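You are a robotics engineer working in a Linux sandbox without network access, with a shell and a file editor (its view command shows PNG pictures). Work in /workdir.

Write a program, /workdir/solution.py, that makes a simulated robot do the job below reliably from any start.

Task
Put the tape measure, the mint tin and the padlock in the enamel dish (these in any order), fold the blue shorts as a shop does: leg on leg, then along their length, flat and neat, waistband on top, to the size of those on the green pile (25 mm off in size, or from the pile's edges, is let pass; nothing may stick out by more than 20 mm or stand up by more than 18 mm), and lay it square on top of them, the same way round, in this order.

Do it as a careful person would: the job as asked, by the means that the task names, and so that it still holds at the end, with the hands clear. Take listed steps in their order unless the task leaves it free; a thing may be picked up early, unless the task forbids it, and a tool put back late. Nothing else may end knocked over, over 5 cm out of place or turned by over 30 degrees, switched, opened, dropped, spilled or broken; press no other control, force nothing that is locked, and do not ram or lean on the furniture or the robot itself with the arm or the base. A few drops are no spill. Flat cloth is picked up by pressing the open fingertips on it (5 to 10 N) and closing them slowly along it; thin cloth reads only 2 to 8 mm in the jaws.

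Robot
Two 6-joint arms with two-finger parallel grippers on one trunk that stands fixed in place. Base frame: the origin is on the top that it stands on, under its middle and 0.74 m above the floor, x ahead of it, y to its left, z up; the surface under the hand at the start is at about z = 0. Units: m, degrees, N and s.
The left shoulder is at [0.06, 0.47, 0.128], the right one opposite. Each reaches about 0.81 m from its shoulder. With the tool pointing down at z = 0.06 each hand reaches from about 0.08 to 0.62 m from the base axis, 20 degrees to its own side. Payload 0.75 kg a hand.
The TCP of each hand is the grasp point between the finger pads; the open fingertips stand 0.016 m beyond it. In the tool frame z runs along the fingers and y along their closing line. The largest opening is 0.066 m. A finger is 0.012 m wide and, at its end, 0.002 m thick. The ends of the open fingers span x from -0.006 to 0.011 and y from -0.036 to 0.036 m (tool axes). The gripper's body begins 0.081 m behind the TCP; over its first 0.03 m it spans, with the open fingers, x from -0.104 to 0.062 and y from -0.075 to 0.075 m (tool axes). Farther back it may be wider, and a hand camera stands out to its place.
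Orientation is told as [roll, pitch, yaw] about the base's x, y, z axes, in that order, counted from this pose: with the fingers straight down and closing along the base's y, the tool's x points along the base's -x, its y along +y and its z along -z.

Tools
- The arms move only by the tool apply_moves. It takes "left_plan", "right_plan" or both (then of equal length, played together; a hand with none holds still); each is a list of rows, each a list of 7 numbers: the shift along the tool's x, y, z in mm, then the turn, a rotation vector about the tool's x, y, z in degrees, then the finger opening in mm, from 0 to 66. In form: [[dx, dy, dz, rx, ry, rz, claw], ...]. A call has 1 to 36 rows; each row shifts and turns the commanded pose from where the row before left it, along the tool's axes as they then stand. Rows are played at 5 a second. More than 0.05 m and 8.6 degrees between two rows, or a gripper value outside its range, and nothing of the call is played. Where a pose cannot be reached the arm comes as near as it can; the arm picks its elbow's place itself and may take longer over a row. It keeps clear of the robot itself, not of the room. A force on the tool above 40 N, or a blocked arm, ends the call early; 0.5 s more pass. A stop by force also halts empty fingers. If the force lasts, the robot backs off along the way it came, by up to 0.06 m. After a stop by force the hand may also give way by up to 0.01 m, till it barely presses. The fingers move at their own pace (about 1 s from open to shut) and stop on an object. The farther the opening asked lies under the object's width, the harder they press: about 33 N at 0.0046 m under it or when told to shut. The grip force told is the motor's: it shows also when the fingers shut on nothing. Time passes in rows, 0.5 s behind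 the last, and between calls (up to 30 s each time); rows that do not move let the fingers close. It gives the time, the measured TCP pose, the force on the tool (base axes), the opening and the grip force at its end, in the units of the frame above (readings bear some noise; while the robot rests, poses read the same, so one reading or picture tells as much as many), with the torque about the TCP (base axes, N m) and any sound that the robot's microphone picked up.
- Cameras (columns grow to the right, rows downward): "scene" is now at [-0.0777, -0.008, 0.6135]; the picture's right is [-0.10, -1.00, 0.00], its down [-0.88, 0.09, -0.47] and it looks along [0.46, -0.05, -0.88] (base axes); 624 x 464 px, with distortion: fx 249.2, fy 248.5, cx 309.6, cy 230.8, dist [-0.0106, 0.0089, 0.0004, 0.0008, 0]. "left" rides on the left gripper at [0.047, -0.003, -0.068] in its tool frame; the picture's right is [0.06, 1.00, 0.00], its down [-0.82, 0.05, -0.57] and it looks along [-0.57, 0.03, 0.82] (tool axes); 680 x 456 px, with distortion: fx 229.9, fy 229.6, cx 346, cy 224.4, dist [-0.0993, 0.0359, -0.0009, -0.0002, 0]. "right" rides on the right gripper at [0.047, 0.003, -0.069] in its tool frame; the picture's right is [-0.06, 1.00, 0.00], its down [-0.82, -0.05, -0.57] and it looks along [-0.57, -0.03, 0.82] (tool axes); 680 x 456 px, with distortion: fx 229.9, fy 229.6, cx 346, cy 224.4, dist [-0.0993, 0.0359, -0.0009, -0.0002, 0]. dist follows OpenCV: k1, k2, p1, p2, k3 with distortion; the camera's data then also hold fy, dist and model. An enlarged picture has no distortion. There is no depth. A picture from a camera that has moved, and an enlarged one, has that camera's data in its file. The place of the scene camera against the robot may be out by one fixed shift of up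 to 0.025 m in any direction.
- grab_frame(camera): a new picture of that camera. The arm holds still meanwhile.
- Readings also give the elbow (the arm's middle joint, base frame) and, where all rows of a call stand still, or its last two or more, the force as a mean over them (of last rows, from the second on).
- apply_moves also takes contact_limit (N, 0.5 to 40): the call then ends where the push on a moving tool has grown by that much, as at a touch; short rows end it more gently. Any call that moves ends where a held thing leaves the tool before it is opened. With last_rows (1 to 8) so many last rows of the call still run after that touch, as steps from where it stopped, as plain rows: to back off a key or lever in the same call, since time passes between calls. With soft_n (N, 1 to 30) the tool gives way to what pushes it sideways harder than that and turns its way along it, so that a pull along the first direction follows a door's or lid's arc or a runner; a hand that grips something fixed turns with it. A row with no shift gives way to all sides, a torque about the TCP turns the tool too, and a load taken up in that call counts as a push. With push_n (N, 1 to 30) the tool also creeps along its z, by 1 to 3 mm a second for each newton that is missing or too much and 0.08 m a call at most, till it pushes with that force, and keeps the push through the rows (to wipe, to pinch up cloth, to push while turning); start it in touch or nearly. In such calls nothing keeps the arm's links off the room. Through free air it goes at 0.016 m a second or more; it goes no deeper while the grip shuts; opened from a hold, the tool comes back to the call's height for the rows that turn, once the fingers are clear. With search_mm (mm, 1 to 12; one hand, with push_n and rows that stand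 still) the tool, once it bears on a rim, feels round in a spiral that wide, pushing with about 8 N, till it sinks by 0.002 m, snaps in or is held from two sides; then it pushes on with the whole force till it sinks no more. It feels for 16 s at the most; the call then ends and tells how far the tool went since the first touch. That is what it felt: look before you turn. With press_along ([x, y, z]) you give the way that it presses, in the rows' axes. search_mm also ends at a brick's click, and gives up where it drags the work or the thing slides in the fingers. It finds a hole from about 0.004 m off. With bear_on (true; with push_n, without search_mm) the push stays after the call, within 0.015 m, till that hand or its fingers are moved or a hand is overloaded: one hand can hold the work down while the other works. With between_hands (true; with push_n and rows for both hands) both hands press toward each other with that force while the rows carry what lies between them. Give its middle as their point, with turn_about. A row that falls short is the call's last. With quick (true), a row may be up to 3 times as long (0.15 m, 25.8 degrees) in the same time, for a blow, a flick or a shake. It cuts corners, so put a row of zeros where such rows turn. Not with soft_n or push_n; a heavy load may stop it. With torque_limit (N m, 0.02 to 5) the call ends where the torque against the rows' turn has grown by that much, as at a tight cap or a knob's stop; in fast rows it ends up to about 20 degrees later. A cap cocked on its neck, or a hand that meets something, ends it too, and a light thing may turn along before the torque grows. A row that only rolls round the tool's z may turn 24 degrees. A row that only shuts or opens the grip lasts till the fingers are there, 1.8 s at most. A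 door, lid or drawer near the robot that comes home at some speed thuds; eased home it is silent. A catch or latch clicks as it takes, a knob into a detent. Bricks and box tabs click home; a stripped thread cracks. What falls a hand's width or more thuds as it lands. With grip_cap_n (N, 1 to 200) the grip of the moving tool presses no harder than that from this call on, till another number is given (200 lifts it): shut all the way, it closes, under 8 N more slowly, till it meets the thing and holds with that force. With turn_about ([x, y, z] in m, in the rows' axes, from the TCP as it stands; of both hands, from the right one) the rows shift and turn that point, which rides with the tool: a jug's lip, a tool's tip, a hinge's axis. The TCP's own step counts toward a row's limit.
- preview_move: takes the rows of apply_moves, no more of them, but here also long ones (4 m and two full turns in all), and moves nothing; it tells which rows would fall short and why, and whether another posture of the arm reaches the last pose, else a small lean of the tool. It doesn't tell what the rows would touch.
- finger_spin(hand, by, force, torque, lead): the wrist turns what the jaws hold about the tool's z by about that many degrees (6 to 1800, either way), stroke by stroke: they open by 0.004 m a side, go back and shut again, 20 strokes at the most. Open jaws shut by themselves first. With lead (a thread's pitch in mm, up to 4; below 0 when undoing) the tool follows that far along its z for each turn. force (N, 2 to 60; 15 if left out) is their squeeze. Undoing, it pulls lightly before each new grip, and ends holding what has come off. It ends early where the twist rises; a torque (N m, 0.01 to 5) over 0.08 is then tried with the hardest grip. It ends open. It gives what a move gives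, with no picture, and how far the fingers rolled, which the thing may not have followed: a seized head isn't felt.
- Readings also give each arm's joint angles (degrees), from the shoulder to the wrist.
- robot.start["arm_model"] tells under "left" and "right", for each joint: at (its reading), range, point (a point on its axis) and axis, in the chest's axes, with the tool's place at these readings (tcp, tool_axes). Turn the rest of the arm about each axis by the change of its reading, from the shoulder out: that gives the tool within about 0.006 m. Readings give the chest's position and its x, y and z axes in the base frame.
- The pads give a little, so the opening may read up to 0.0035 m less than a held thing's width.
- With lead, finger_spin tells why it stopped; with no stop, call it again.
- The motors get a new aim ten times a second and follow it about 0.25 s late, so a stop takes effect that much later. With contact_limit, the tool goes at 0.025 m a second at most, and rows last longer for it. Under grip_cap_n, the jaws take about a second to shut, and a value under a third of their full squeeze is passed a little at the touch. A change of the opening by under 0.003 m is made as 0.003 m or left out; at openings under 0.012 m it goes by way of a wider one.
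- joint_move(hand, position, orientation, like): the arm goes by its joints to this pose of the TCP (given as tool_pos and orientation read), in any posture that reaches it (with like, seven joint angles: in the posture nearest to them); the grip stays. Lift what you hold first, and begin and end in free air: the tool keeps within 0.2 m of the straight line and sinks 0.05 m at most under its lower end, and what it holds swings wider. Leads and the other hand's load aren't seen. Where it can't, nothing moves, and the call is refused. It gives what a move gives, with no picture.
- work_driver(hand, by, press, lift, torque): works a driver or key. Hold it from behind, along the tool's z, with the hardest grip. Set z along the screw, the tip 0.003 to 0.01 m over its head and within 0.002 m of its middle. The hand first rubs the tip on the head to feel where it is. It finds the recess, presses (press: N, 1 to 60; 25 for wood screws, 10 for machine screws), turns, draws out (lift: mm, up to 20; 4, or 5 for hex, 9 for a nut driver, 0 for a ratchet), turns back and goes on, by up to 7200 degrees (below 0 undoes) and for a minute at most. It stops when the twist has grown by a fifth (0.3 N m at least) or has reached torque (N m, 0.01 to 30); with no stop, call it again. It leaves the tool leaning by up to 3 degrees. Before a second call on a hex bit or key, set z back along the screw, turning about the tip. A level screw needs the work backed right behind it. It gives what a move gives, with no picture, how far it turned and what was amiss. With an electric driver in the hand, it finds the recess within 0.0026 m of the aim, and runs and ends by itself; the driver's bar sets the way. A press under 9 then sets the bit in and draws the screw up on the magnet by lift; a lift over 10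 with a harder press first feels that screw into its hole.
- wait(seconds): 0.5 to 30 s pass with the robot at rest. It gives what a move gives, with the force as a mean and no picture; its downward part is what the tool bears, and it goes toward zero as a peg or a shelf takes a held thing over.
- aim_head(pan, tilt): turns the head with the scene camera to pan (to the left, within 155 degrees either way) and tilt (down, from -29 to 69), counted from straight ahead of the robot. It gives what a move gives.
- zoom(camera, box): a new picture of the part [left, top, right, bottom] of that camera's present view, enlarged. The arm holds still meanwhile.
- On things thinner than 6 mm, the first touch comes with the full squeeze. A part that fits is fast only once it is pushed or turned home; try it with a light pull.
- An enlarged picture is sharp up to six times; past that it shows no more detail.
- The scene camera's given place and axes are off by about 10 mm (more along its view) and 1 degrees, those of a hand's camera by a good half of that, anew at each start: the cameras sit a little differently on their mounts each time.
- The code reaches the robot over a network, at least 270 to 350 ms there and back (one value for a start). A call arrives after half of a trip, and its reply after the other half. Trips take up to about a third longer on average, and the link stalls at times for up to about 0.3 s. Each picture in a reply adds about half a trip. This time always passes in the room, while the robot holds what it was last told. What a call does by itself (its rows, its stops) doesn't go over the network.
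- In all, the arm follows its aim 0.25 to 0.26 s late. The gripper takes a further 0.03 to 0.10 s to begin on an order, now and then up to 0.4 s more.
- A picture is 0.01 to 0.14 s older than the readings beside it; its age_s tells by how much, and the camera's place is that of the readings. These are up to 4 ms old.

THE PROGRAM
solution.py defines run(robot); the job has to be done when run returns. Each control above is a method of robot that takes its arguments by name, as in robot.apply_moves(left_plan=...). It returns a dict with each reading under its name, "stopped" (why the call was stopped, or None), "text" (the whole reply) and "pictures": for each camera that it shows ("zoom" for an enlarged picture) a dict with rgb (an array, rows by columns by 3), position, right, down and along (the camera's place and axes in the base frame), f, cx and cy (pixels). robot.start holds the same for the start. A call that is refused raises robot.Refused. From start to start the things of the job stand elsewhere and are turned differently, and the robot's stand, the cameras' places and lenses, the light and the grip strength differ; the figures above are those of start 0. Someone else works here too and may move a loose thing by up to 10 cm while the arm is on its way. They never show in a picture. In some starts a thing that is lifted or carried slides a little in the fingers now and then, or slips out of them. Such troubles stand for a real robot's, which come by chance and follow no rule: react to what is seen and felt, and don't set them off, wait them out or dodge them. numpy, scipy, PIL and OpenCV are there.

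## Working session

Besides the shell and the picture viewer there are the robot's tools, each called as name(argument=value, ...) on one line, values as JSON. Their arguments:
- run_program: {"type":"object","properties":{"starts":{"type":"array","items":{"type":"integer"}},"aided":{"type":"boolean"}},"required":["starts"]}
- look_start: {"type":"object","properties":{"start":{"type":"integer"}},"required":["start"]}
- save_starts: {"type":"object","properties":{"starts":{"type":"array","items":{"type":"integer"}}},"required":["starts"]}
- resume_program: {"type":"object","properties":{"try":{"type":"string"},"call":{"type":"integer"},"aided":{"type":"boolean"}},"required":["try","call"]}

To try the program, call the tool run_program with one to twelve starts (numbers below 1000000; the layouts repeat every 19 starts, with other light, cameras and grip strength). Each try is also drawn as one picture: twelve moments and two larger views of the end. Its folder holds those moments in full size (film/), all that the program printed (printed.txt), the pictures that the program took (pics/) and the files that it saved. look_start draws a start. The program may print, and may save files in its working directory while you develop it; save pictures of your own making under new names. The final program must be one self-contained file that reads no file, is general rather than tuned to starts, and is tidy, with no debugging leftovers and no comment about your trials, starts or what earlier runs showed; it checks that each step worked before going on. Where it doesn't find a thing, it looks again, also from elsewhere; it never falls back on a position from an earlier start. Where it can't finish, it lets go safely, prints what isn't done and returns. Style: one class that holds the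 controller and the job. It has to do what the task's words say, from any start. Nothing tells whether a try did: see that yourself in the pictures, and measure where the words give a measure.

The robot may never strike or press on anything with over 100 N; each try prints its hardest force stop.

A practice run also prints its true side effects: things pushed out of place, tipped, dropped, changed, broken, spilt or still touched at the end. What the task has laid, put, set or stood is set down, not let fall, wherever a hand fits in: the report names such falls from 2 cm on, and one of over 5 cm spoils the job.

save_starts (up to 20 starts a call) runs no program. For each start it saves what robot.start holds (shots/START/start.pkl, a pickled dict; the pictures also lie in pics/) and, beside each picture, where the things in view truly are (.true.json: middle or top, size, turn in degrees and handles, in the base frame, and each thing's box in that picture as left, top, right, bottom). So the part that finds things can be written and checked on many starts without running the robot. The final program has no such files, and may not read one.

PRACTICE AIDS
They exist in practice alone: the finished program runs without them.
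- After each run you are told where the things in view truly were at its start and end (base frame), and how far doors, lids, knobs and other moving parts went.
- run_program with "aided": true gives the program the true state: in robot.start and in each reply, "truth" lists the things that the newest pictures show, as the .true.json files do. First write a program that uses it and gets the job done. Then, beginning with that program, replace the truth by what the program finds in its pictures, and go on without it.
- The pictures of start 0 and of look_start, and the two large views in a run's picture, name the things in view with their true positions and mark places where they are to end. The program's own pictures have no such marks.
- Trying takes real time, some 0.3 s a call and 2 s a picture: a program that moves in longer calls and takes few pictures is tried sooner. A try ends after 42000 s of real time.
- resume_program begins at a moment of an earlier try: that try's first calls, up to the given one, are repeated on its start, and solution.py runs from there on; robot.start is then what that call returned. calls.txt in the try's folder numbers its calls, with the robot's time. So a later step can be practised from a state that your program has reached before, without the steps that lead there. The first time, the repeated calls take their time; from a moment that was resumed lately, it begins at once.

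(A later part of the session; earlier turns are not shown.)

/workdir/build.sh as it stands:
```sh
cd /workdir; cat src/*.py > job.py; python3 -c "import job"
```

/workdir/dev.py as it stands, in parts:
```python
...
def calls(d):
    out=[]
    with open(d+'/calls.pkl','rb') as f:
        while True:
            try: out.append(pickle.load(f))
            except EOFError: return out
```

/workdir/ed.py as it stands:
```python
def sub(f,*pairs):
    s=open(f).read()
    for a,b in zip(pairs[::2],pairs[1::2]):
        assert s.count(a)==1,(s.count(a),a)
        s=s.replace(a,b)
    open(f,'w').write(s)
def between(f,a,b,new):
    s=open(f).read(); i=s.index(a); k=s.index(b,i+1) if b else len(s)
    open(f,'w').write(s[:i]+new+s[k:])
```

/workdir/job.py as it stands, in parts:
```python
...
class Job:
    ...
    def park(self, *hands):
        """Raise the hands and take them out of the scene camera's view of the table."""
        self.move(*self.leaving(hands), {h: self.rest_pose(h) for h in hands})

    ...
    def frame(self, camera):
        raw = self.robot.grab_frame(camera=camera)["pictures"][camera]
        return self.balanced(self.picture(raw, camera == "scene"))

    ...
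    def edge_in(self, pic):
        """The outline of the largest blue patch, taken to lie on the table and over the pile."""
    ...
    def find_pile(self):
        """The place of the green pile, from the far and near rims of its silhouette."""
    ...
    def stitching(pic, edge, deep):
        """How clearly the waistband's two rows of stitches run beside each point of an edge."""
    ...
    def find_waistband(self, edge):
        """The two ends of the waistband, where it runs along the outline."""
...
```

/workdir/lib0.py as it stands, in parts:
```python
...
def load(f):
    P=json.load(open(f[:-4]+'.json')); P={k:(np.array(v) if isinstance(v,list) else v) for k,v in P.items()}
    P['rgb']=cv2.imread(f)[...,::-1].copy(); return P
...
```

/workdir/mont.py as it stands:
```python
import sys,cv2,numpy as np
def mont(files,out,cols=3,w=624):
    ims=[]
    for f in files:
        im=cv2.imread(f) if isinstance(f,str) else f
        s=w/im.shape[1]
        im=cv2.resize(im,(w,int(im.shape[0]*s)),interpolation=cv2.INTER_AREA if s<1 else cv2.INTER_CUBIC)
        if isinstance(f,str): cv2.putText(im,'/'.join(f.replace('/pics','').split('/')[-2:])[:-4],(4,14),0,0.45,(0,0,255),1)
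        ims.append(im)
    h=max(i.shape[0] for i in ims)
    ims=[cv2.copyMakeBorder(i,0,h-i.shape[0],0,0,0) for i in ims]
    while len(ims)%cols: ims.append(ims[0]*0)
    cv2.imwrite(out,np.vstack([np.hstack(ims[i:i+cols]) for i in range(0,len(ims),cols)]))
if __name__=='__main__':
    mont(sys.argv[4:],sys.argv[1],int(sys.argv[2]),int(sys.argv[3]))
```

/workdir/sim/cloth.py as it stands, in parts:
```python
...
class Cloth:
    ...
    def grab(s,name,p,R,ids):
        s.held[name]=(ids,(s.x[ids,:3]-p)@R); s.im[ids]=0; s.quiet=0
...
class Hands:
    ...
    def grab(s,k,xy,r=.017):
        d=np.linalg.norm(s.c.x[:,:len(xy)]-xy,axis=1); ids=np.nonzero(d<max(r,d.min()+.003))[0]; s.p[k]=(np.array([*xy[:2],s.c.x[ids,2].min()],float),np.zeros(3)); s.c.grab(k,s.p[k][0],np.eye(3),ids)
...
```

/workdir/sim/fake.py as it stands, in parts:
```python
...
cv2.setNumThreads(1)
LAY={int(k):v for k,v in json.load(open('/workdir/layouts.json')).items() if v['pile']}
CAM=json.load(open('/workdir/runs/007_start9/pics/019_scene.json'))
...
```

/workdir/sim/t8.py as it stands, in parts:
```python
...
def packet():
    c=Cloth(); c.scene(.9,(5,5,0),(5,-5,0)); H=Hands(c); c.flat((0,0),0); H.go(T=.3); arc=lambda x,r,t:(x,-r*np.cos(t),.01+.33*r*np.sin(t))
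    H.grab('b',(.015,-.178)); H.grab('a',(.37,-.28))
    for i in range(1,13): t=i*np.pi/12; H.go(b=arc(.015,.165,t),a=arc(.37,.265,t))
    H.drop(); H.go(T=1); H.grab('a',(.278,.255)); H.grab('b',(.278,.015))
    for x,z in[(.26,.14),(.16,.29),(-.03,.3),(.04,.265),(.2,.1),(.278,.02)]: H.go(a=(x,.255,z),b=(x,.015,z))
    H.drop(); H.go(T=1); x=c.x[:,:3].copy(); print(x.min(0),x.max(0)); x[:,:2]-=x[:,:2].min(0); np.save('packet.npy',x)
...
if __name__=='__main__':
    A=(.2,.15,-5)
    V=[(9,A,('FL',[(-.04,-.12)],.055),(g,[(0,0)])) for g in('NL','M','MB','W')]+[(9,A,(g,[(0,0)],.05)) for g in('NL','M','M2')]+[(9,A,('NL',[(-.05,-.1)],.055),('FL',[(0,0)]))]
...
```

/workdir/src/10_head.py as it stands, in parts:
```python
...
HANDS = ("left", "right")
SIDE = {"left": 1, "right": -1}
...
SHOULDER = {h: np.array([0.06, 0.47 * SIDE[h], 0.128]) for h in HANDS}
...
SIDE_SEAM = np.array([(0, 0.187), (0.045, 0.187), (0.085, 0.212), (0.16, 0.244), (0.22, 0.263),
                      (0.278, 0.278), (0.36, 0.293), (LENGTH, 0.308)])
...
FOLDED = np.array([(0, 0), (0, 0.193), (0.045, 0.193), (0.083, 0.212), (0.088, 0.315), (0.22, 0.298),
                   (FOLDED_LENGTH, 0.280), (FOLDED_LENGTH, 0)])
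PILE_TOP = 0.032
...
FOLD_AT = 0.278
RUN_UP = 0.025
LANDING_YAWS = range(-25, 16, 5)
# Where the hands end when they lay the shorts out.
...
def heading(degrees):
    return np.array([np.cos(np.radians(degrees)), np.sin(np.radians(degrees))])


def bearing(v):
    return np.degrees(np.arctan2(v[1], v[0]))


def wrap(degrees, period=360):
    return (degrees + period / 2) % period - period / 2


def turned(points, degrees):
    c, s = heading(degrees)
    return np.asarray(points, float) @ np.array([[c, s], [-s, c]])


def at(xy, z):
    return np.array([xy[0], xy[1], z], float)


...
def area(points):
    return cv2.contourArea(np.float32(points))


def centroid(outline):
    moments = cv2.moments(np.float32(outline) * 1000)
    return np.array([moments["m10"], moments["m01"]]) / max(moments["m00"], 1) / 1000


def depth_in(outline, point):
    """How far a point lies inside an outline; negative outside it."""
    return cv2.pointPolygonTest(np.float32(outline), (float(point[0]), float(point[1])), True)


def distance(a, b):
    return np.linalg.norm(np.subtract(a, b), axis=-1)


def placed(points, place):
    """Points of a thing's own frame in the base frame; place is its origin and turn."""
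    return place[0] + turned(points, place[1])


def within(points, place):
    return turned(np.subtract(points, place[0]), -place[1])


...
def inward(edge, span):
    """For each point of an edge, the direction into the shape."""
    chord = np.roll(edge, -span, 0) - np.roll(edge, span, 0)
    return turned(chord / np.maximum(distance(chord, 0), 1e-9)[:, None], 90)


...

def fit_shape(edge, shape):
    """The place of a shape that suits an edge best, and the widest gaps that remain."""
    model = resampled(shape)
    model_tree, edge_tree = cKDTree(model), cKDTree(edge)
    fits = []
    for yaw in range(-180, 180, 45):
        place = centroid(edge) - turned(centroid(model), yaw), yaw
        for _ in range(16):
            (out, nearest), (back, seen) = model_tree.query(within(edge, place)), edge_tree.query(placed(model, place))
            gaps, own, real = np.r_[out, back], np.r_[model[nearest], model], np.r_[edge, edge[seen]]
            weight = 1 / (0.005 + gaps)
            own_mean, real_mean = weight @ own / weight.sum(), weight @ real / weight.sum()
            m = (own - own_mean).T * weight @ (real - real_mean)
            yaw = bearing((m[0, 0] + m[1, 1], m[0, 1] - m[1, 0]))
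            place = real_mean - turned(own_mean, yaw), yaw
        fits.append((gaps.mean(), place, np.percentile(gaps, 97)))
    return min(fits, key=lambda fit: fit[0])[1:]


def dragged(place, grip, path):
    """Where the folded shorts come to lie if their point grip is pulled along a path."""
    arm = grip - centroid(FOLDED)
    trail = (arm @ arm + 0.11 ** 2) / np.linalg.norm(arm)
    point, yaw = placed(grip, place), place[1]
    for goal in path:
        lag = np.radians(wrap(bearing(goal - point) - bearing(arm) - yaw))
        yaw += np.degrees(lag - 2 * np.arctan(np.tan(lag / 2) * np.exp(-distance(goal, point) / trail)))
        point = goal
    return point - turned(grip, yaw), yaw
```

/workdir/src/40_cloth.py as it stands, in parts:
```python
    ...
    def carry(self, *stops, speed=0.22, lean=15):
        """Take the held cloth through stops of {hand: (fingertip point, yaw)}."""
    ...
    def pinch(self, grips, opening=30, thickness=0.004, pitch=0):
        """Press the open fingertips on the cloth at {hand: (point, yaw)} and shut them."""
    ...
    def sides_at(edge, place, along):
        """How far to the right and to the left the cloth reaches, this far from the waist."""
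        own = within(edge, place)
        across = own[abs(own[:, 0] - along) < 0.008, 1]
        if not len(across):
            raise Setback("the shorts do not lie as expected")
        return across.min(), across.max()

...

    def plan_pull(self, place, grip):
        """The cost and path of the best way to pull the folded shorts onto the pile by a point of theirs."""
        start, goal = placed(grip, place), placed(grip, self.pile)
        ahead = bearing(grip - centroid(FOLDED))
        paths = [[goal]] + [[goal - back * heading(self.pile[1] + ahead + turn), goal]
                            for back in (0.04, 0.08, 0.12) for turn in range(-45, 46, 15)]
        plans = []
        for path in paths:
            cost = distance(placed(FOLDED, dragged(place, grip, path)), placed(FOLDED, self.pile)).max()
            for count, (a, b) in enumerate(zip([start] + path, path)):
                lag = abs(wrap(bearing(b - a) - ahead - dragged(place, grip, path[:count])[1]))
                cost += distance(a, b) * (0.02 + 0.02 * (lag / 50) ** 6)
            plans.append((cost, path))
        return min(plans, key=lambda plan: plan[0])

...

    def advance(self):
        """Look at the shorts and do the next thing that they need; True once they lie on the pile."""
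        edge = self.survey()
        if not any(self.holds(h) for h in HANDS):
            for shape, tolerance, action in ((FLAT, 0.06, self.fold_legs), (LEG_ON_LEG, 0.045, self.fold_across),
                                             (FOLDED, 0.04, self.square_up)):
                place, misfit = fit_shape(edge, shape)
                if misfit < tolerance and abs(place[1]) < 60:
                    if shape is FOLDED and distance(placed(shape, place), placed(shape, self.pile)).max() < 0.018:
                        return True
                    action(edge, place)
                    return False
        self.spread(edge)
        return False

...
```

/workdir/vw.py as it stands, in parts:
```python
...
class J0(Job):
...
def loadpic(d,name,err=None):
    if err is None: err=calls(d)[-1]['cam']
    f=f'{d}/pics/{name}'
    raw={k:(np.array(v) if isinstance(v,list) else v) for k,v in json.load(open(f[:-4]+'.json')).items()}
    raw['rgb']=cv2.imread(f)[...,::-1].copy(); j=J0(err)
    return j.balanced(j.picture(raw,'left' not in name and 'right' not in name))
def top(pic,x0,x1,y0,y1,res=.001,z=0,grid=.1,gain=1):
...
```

View /workdir/v/a.png

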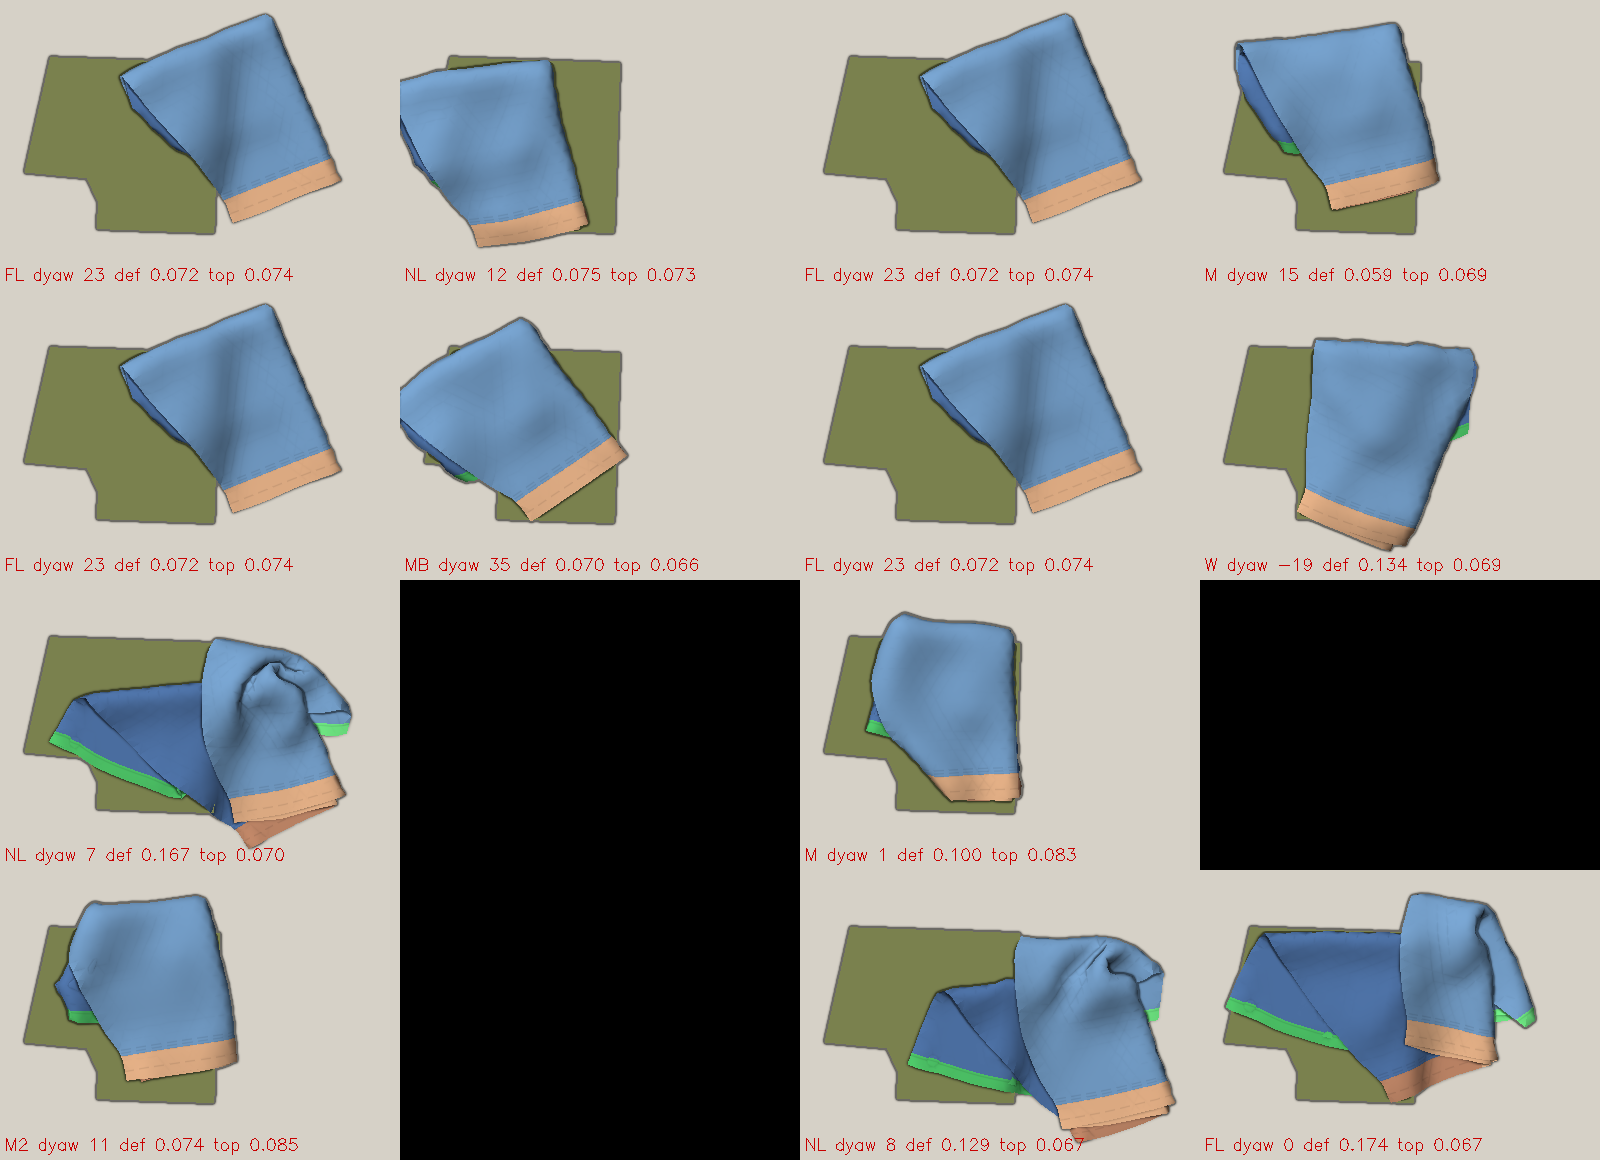

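```bash
cd /workdir/sim; export OMP_NUM_THREADS=1 OPENBLAS_NUM_THREADS=1; rm packet.npy; python3 - <<'E'
import sys; sys.path.insert(0,'..')
from ed import *
sub('t8.py',"H.grab('a',(.278,.255)); H.grab('b',(.278,.015))","H.grab('a',(.272,.255),.012); H.grab('b',(.272,.015),.012)","(.278,.02)]: H.go","(.272,.02)]: H.go")
between('t8.py',"    A=(.2,.15,-5)",None,'''    A=(.195,.26,-15)
    V=[(9,A,('M',[(0,0)],.04),('FL',[(0,0)],.04)),(9,A,('M2',[(0,0)],.04),('FL',[(0,0)],.04)),(9,A,('FL',[(.02,-.15)],.05),('M',[(0,0)],.04)),(4,A,('M2',[(0,0)],.04),('FL',[(0,0)],.04)),
       (5,A,('FL',[(.02,-.15)],.05),('M',[(0,0)],.04)),(16,A,('M',[(0,0)],.04)),(10,(.17,.28,-22),('M2',[(0,0)],.04)),(1,(.2,.2,-3),('FL',[(0,0)],.045))]
    mont(sum(Pool(2).map(run,V,1),[]),'/workdir/v/a.png',4,400)
''')
E
time python3 t8.py
```

```text
[-0.00038498  0.00402964  0.001     ] [0.29804918 0.30493116 0.03319185]
real	1m7.888s
user	1m44.998s
sys	0m0.382s
```

View /workdir/v/a.png

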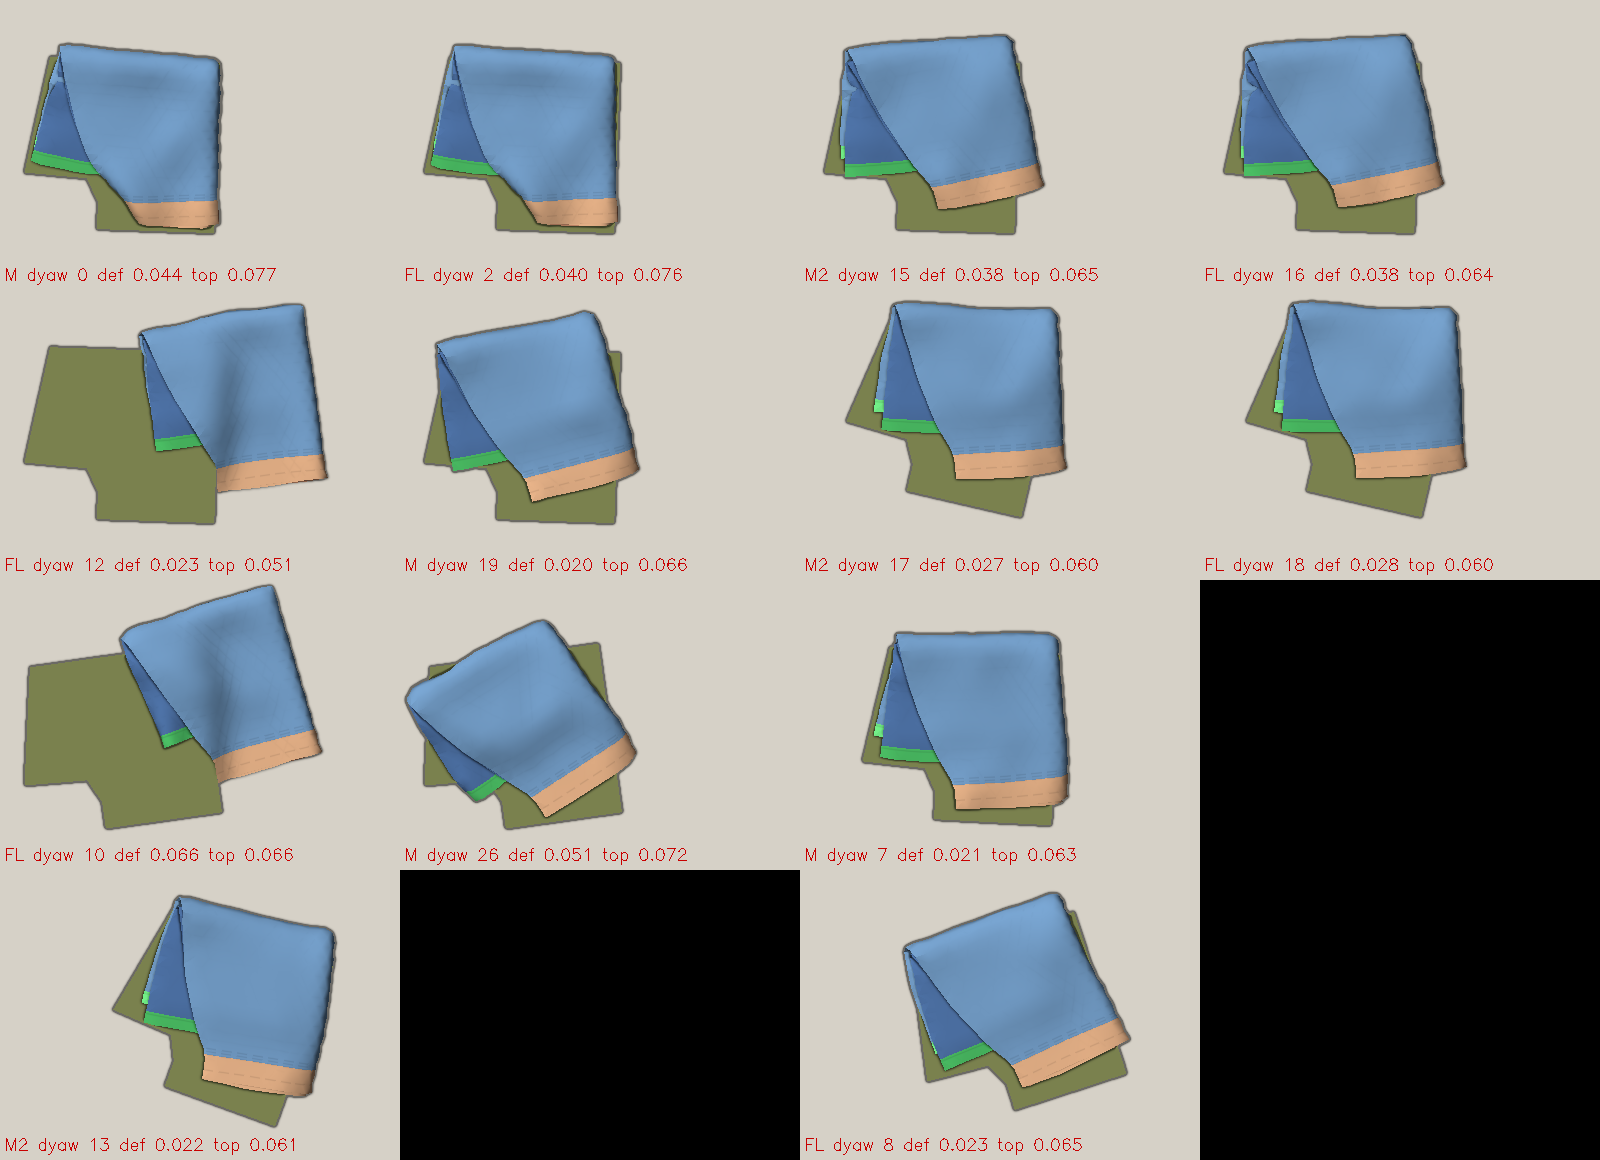

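```bash
cd /workdir
python3 - <<'E'
from ed import *
F='src/40_cloth.py'
between(F,'    def plan_pull(','    def advance(','''    def plan_pull(self, place, grips):
        """The cost, grip and path of the best way to pull the folded shorts onto the pile."""
        plans = []
        for grip in grips:
            start, goal = placed(grip, place), placed(grip, self.pile)
            ahead = bearing(grip - DRAG_CENTRE)
            for bow in np.linspace(-0.24, 0.24, 7):
                path = [(start + goal) / 2 + bow * turned(goal - start, 90), goal]
                misses = placed(FOLDED, dragged(place, grip, path)) - placed(FOLDED, self.pile)
                path[1] = goal - (misses.min(0) + misses.max(0)) / 2
                cost = distance(placed(FOLDED, dragged(place, grip, path)), placed(FOLDED, self.pile)).max()
                for count, (a, b) in enumerate(zip([start] + path, path)):
                    lag = abs(wrap(bearing(b - a) - ahead - dragged(place, grip, path[:count])[1]))
                    cost += distance(a, b) * (0.05 + 0.02 * (lag / 55) ** 6)
                plans.append((cost, grip, path))
        return min(plans, key=lambda plan: plan[0])

    def plan_landing(self, grips):
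        """Where both hands can lay the folded shorts with their leading corners on the pile."""
        plans = []
        pulls = [np.array([v, np.interp(v, *SIDE_SEAM.T) - 0.02]) for v in (0.12, 0.18, 0.25)]
        for out, reach, yaw in product(range(54, 63, 2), (0.75, 0.79), range(-25, 11, 5)):
            place = SHOULDER["right"][:2] + reach * heading(out) - turned(grips["right"], yaw), yaw
            first = {h: placed(grips[h] - (FOLD_AT + RUN_UP, 0), place) for h in HANDS}
            hanging = placed(np.linspace((-RUN_UP, 0), (-RUN_UP, FOLDED[:, 1].max())), place)
            if (first["right"][0] > 0.115 and distance(first["right"], SHOULDER["right"][:2]) < 0.775
                    and distance(first["left"], SHOULDER["left"][:2]) > 0.16
                    and distance(hanging, SHOULDER["left"][:2]).min() > 0.11):
                short = np.maximum(0.03 - within(placed(FOLDED[[1, 4, 6]], place), self.pile)[:, 1], 0)
                plans.append((self.plan_pull(place, pulls)[0] + 0.4 * short.sum(), place))
        return min(plans, key=lambda plan: plan[0])[1]

    def fold_across(self, edge, place):
        """Lift the shorts by the line of the second fold and lay them doubled, partly on the pile."""
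        right, left = self.sides_at(edge, place, FOLD_AT)
        pile = placed(FOLDED, self.pile)
        for inset in np.arange(0.028, 0.07, 0.005):
            grips = {"right": np.array([FOLD_AT, right + 0.024]), "left": np.array([FOLD_AT, left - inset])}
            if not -0.024 < depth_in(pile, placed(grips["left"], place)) < 0.010:
                break
        landing = self.plan_landing(grips)
        self.pinch({h: (placed(grips[h], place), place[1] - 90 * SIDE[h]) for h in HANDS}, 40, 0.006)

        def over(spot, back, z):
            return {h: (at(placed(grips[h] - (back, 0), spot), z), spot[1] - 90 * SIDE[h]) for h in HANDS}

        self.carry(over(place, 0.01, 0.15), over(place, 0.10, FOLD_AT + 0.07),
                   over(landing, FOLD_AT + RUN_UP, FOLD_AT + 0.05), over(landing, FOLD_AT - 0.04, FOLD_AT),
                   over(landing, 0.05, 0.09), over(landing, 0, PILE_TOP + 0.012), speed=0.16)
        self.park(*HANDS)

    def square_up(self, edge, place):
        """Pull the folded shorts by the point of their edge that brings them best onto the pile."""
        fold = within(edge, place)[:, 0].max() - 0.02
        right, left = self.sides_at(edge, place, fold - 0.015)
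        grips = [(v, np.interp(v, *SIDE_SEAM.T) - 0.022) for v in np.arange(0.115, 0.24, 0.02)]
        grips += [(fold, u) for u in np.linspace(right + 0.025, left - 0.028, 5)]
        grips += [(v, right + 0.035) for v in (0.15, 0.20)]
        _, grip, path = self.plan_pull(place, np.array(grips))
        yaw = place[1] - (90 if grip[0] == fold else 0)
        self.pinch({"left": (placed(grip, place), yaw)}, 50, 0.014)
        turn = dragged(place, grip, path)[1] - place[1]
        self.carry(*[{"left": (at(point, PILE_TOP + 0.018), yaw + turn * count / 2)}
                     for count, point in enumerate([placed(grip, place)] + path)], speed=0.08, lean=0)
        self.park("left")

''')
sub(F,'fit_shape(edge, shape)\n                if misfit < tolerance and abs(place[1]) < 60:','fit_shape(edge, shape)\n                if misfit < tolerance:')
sub('src/10_head.py','LANDING_YAWS = range(-25, 16, 5)','DRAG_CENTRE = np.array([0.138, 0.11])','arm = grip - centroid(FOLDED)','arm = grip - DRAG_CENTRE','range(-180, 180, 45)','(-30, 0, 30)')
E
sh build.sh; cat t_band.py; python3 - <<'E'
import pickle
d=pickle.load(open('runs/005_start0/cal.pkl','rb')); print(type(d),len(d))
for x in d[-3:]: print(type(x),[ (type(y).__name__ if not isinstance(y,str) else y) for y in x])
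E
cat cal1.py | head -60; cat runs/005_start0/solution.py
```

```text
from vw import *
from mont import mont
STEP=.004
def resampled(outline, step=STEP):
    closed = np.vstack([outline, outline[:1]])
    run = np.r_[0, np.cumsum(np.linalg.norm(np.diff(closed, axis=0), axis=1))]
    points = np.c_[[np.interp(np.arange(0, run[-1], step), run, c) for c in closed.T]].T
    return points if cv2.contourArea(np.float32(points), True) > 0 else points[::-1]
def inward(points, span):
    chord = np.roll(points, -span, 0) - np.roll(points, span, 0)
    return turned(chord / np.linalg.norm(chord, axis=1)[:, None], 90)
def stitching(pic, edge):
    shade = np.log(cv2.GaussianBlur(pic["raw"]["rgb"].astype(np.float32).mean(2), (0, 0), 0.7) + 5)
    depths, spread = np.arange(0, 0.070, 0.001), np.arange(-0.021, 0.022, 0.0015)
    best = np.zeros(len(edge))
    for turn in (-14,-7, 0, 7,14):
        deep = turned(inward(edge, 5), turn)
        grid = edge[:, None, None] + depths[:, None, None] * deep[:, None, None] + spread[:, None] * turned(deep, 90)[:, None, None]
        pixels = project(pic, np.insert(grid, 2, 0.005, axis=3))
        strip = ndimage.map_coordinates(shade, pixels.T[::-1], order=1, mode="nearest").reshape(grid.shape[:3])
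        strip = ndimage.uniform_filter1d(strip, 5, axis=2)
        before, after = np.roll(strip, 3, 1), np.roll(strip, -3, 1)
        groove = np.clip(np.minimum(before, after) - strip, -0.01, 0.04)
        groove[abs(before - after) > 0.12] = -0.01
        line = ndimage.maximum_filter1d(groove, 3, axis=1).mean(2)
        line -= np.median(line[:, 8:64], axis=1)[:, None]
        second = ndimage.maximum_filter1d(line, 13, axis=1)
        best = np.maximum(best, np.minimum(line[:, 9:26], second[:, 39:56]).max(1))
    return best
if __name__=='__main__':
    ims=[]
    for s in [1,2,4,7,9,10,11,13,14,15,16,18]:
        d=f'runs/007_start{s}'; pic=loadpic(d,calls(d)[-1]['pic'])
        e=resampled(ndimage.gaussian_filter1d(on_plane(pic,outlines(colour_mask(pic['rgb'],'blue'))[0],.005),1.5,axis=0,mode='wrap'))
        t=time.time(); sc=stitching(pic,e); print(s,round(sc.max(),3),round(np.median(sc),4),round(time.time()-t,2),end='; ')
        im=top(pic,.1,.66,-.38,.42,z=.005,gain=1.3,grid=0)
        for p,v in zip(e,sc):
            if v>.005: cv2.circle(im,(int((.42-p[1])*1000),int((.66-p[0])*1000)),4,(0,0,255) if v>.012 else (0,200,255) if v>.008 else (0,255,0),-1)
        ims.append(im)
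    mont(ims,'v/a.png',4,480)
<class 'dict'> 4
from lib0 import *
import glob
from scipy.optimize import least_squares
def tip(P,p,R):
    g=cv2.GaussianBlur(P['rgb'],(0,0),1).astype(float); v=g.max(2); white=np.percentile(v,85)
    m=((v<.42*white)&(v-g.min(2)<.1*white)).astype(np.uint8)
    m=cv2.morphologyEx(m,cv2.MORPH_OPEN,np.ones((4,4)))
    n,l,st,_=cv2.connectedComponentsWithStats(m); k=1+np.argmax(st[1:,4])
    u=project(P,[p,p+.016*R[:,2]]); d=unit(u[1]-u[0])
    px=np.argwhere(l==k)[:,::-1].astype(float)
    sc=P['f']/np.linalg.norm(p-P['position'])
    px=px[np.linalg.norm(px-u[1],axis=1)<.07*sc]
    s=px@d; return px[s>s.max()-.0015*sc].mean(0)
def corr(P,x):
    Q=dict(P); M=Rot.from_rotvec(x[3:6]).as_matrix()
    Q['position']=P['position']+x[:3]
    for k in('right','down','along'): Q[k]=M@P[k]
    return Q
def hull_px(P,name):
    hsv=cv2.cvtColor(cv2.GaussianBlur(P['rgb'],(0,0),1),cv2.COLOR_RGB2HSV).astype(int); H,S,V=hsv[...,0],hsv[...,1],hsv[...,2]
    m={'mint tin':(H>60)&(H<95)&(S>70),'enamel dish':((H<8)|(H>170))&(S>110)}[name].astype(np.uint8)
    cs,_=cv2.findContours(m,0,1); c=max(cs,key=cv2.contourArea); return cv2.convexHull(c)[:,0].astype(float)
def boxpts(t):
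    s=np.array(t['size'])/2; M=Rot.from_euler('z',t['yaw'],degrees=True).as_matrix()
    return np.array([t['centre']+M@(s*[a,b,c]) for a in(-1,1) for b in(-1,1) for c in(-1,1)])
def cen(X):
    m=cv2.moments(cv2.convexHull((X[:,:2]*1000).astype(np.float32))); return np.array([m['m10'],m['m01']])/m['m00']
def fit(D,use=None):
    obs=[(P,p+R@[.002,0,.016],tip(P,p,R)) for h,(p,R),q,P,_ in D['tips']]
    def res(x,use=use): return np.concatenate([(onplane(corr(P,x),u,X[2])[0]-X)[:2]/.003 for i,(P,X,u) in enumerate(obs) if use is None or i in use]+[x[:3]/.015,x[3:6]/.015])
    x=least_squares(res,np.zeros(6),loss='soft_l1',f_scale=1.5).x
    return x,res(x,None)[:-6].reshape(-1,2)*3,obs
if __name__=='__main__':
    ims=[]
    for f in sorted(glob.glob('runs/005*/cal.pkl')):
        D=pickle.load(open(f,'rb')); x,r,obs=fit(D)
        print(f[9:16],np.round(x[:3]*1000),np.round(np.degrees(x[3:]),1),'L',' '.join('%d,%d'%tuple(np.round(a)) for a in r[0::2]),' R',' '.join('%d,%d'%tuple(np.round(a)) for a in r[1::2]),end=' | ')
        for n in('mint tin','enamel dish'):
            P=corr(D['obj'][n],x); t=D['truth'][n]
            print(np.round(cen(onplane(P,hull_px(P,n),t['centre'][2]))-np.array(t['centre'][:2])*1000),end='')
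        print()
        row=[]
        for P,X,u in obs:
            im=cv2.getRectSubPix(P['rgb'][...,::-1].copy(),(90,90),tuple(u)); cv2.circle(im,(45,45),2,(0,0,255),-1); row.append(im)
        ims.append(np.hstack(row))
    cv2.imwrite('v/a.png',np.vstack(ims))
import sys; sys.path.insert(0,'/workdir')
from lib0 import *
def run(robot):
    tofile()
    print('T0',time.time())
    b=Base(robot)
    T={t['name']:t for t in robot.start['truth']}
    c=np.array(T['blue shorts']['centre'])
    robot.aim_head(pan=0,tilt=60)
    b.go({'left':([.25,.62,.25],down(30),0),'right':([.3,-.47,.3],down(0),0)},speed=.22)
    S=b.pic(); D={'S':S,'truth':b.truth,'tips':[],'obj':{}}
    def z(X,r):
        u=project(S,X)[0]; u=np.clip(u,[r,r*.75],[623-r,463-r*.75]); return b.pic('scene',[u[0]-r,u[1]-r*.75,u[0]+r,u[1]+r*.75])
    for n in ('tape measure','mint tin','padlock','enamel dish'): D['obj'][n]=z(T[n]['centre'],52)
    D['obj']['heap']=z(c,75); D['obj']['pile']=z([.37,.48,.03],110)
    D['obj']['lb']=z([.08,.42,0],60); D['obj']['rb']=z([.08,-.42,0],60)
    L=[([.5,.48,.08],20),([.55,.22,.07],35),([.38,.3,.08],0),([.13,.26,.07],30),([.12,.14,.07],40)]
    Rr=[([.52,-.42,.07],0),([.55,-.15,.07],35),([.38,-.2,.07],0),([.13,-.26,.07],30),([.12,-.14,.07],40)]
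    for (l,tl),(r,tr) in zip(L,Rr):
        b.go({'left':(l,nat('left',l,tl),0),'right':(r,nat('right',r,tr),0)},speed=.22)
        for h in HANDS: D['tips'].append((h,b.pose(h),b.r[h+'_joint angles'],z(b.pose(h)[0],52),b.pic(h)))
    pickle.dump(D,open('cal.pkl','wb'))
    print('T1',time.time(),flush=True)Traceback (most recent call last):
  File "<stdin>", line 3, in <module>
KeyError: slice(-3, None, None)
```

```bash
cd /workdir; export OMP_NUM_THREADS=1; cat > t_band.py <<'E'
from vw import *
from mont import mont
LAY=json.load(open('layouts.json'))
ims=[];b=[]
for s in [1,2,4,7,9,10,11,13,14,15,16,18]:
    d=f'runs/007_start{s}'; C=calls(d); j=J0(C[-1]['cam']); j.claw={h:30 for h in HANDS}
    ov=loadpic(d,[c['pic'] for c in C if c['name']=='grab_frame' and 'scene' in c['pic']][1]); j.look=lambda *a:ov; j.find_pile()
    p=LAY[str(s)]['pile']; print(s,'pile err',np.round((placed((.139,.1575),j.pile)-p[:2])*1000),round(j.pile[1]-p[2],1),end=' ')
    im=top(ov,.15,.63,.2,.82,.0015,.032,0); P=lambda q:(int((.82-q[1])/.0015),int((.63-q[0])/.0015)); cv2.polylines(im,[np.array([P(q) for q in placed(FOLDED,j.pile)])],1,(0,0,255)); b.append(im)
    pic=loadpic(d,C[-1]['pic']); j.look=lambda *a:pic; e=j.edge_in(pic)
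    t=time.time(); ends=j.find_waistband(e); sc=j.stitching(pic,e,inward(e,5)); print('area',round(area(e)/area(FLAT),2),round(time.time()-t,2))
    im=top(pic,.1,.66,-.38,.42,z=.005,gain=1.3,grid=0); P=lambda p:(int((.42-p[1])*1000),int((.66-p[0])*1000))
    for p,v in zip(e,sc):
        if v>.005: cv2.circle(im,P(p),3,(0,0,255) if v>.012 else (0,200,255) if v>.009 else (0,255,0),-1)
    for p in ends or []: cv2.circle(im,P(p),10,(255,0,255),3)
    ims.append(im)
mont(ims,'v/a.png',4,480); mont(b,'v/b.png',6,300)
E
python3 t_band.py
```

```text
1 pile err [-4. -3.] -0.7 area 0.52 3.19
2 pile err [-4.  1.] -1.7 area 0.53 3.07
4 pile err [-8. -3.] 0.1 area 0.51 2.74
7 pile err [-6. -4.] -0.6 area 0.5 3.05
9 pile err [-6. -3.] -0.7 area 0.58 2.64
10 pile err [-4. -1.] -0.5 area 0.3 2.02
11 pile err [ -2. -11.] -3.0 area 0.62 3.01
13 pile err [-5. -2.] -1.7 area 0.54 2.92
14 pile err [ -5. -13.] -2.0 area 0.46 2.76
15 pile err [-4. -4.] -2.0 area 0.59 3.07
16 pile err [-6. -4.] -1.2 area 0.29 1.96
18 pile err [-2. -7.] -3.0 area 0.45 2.67
```

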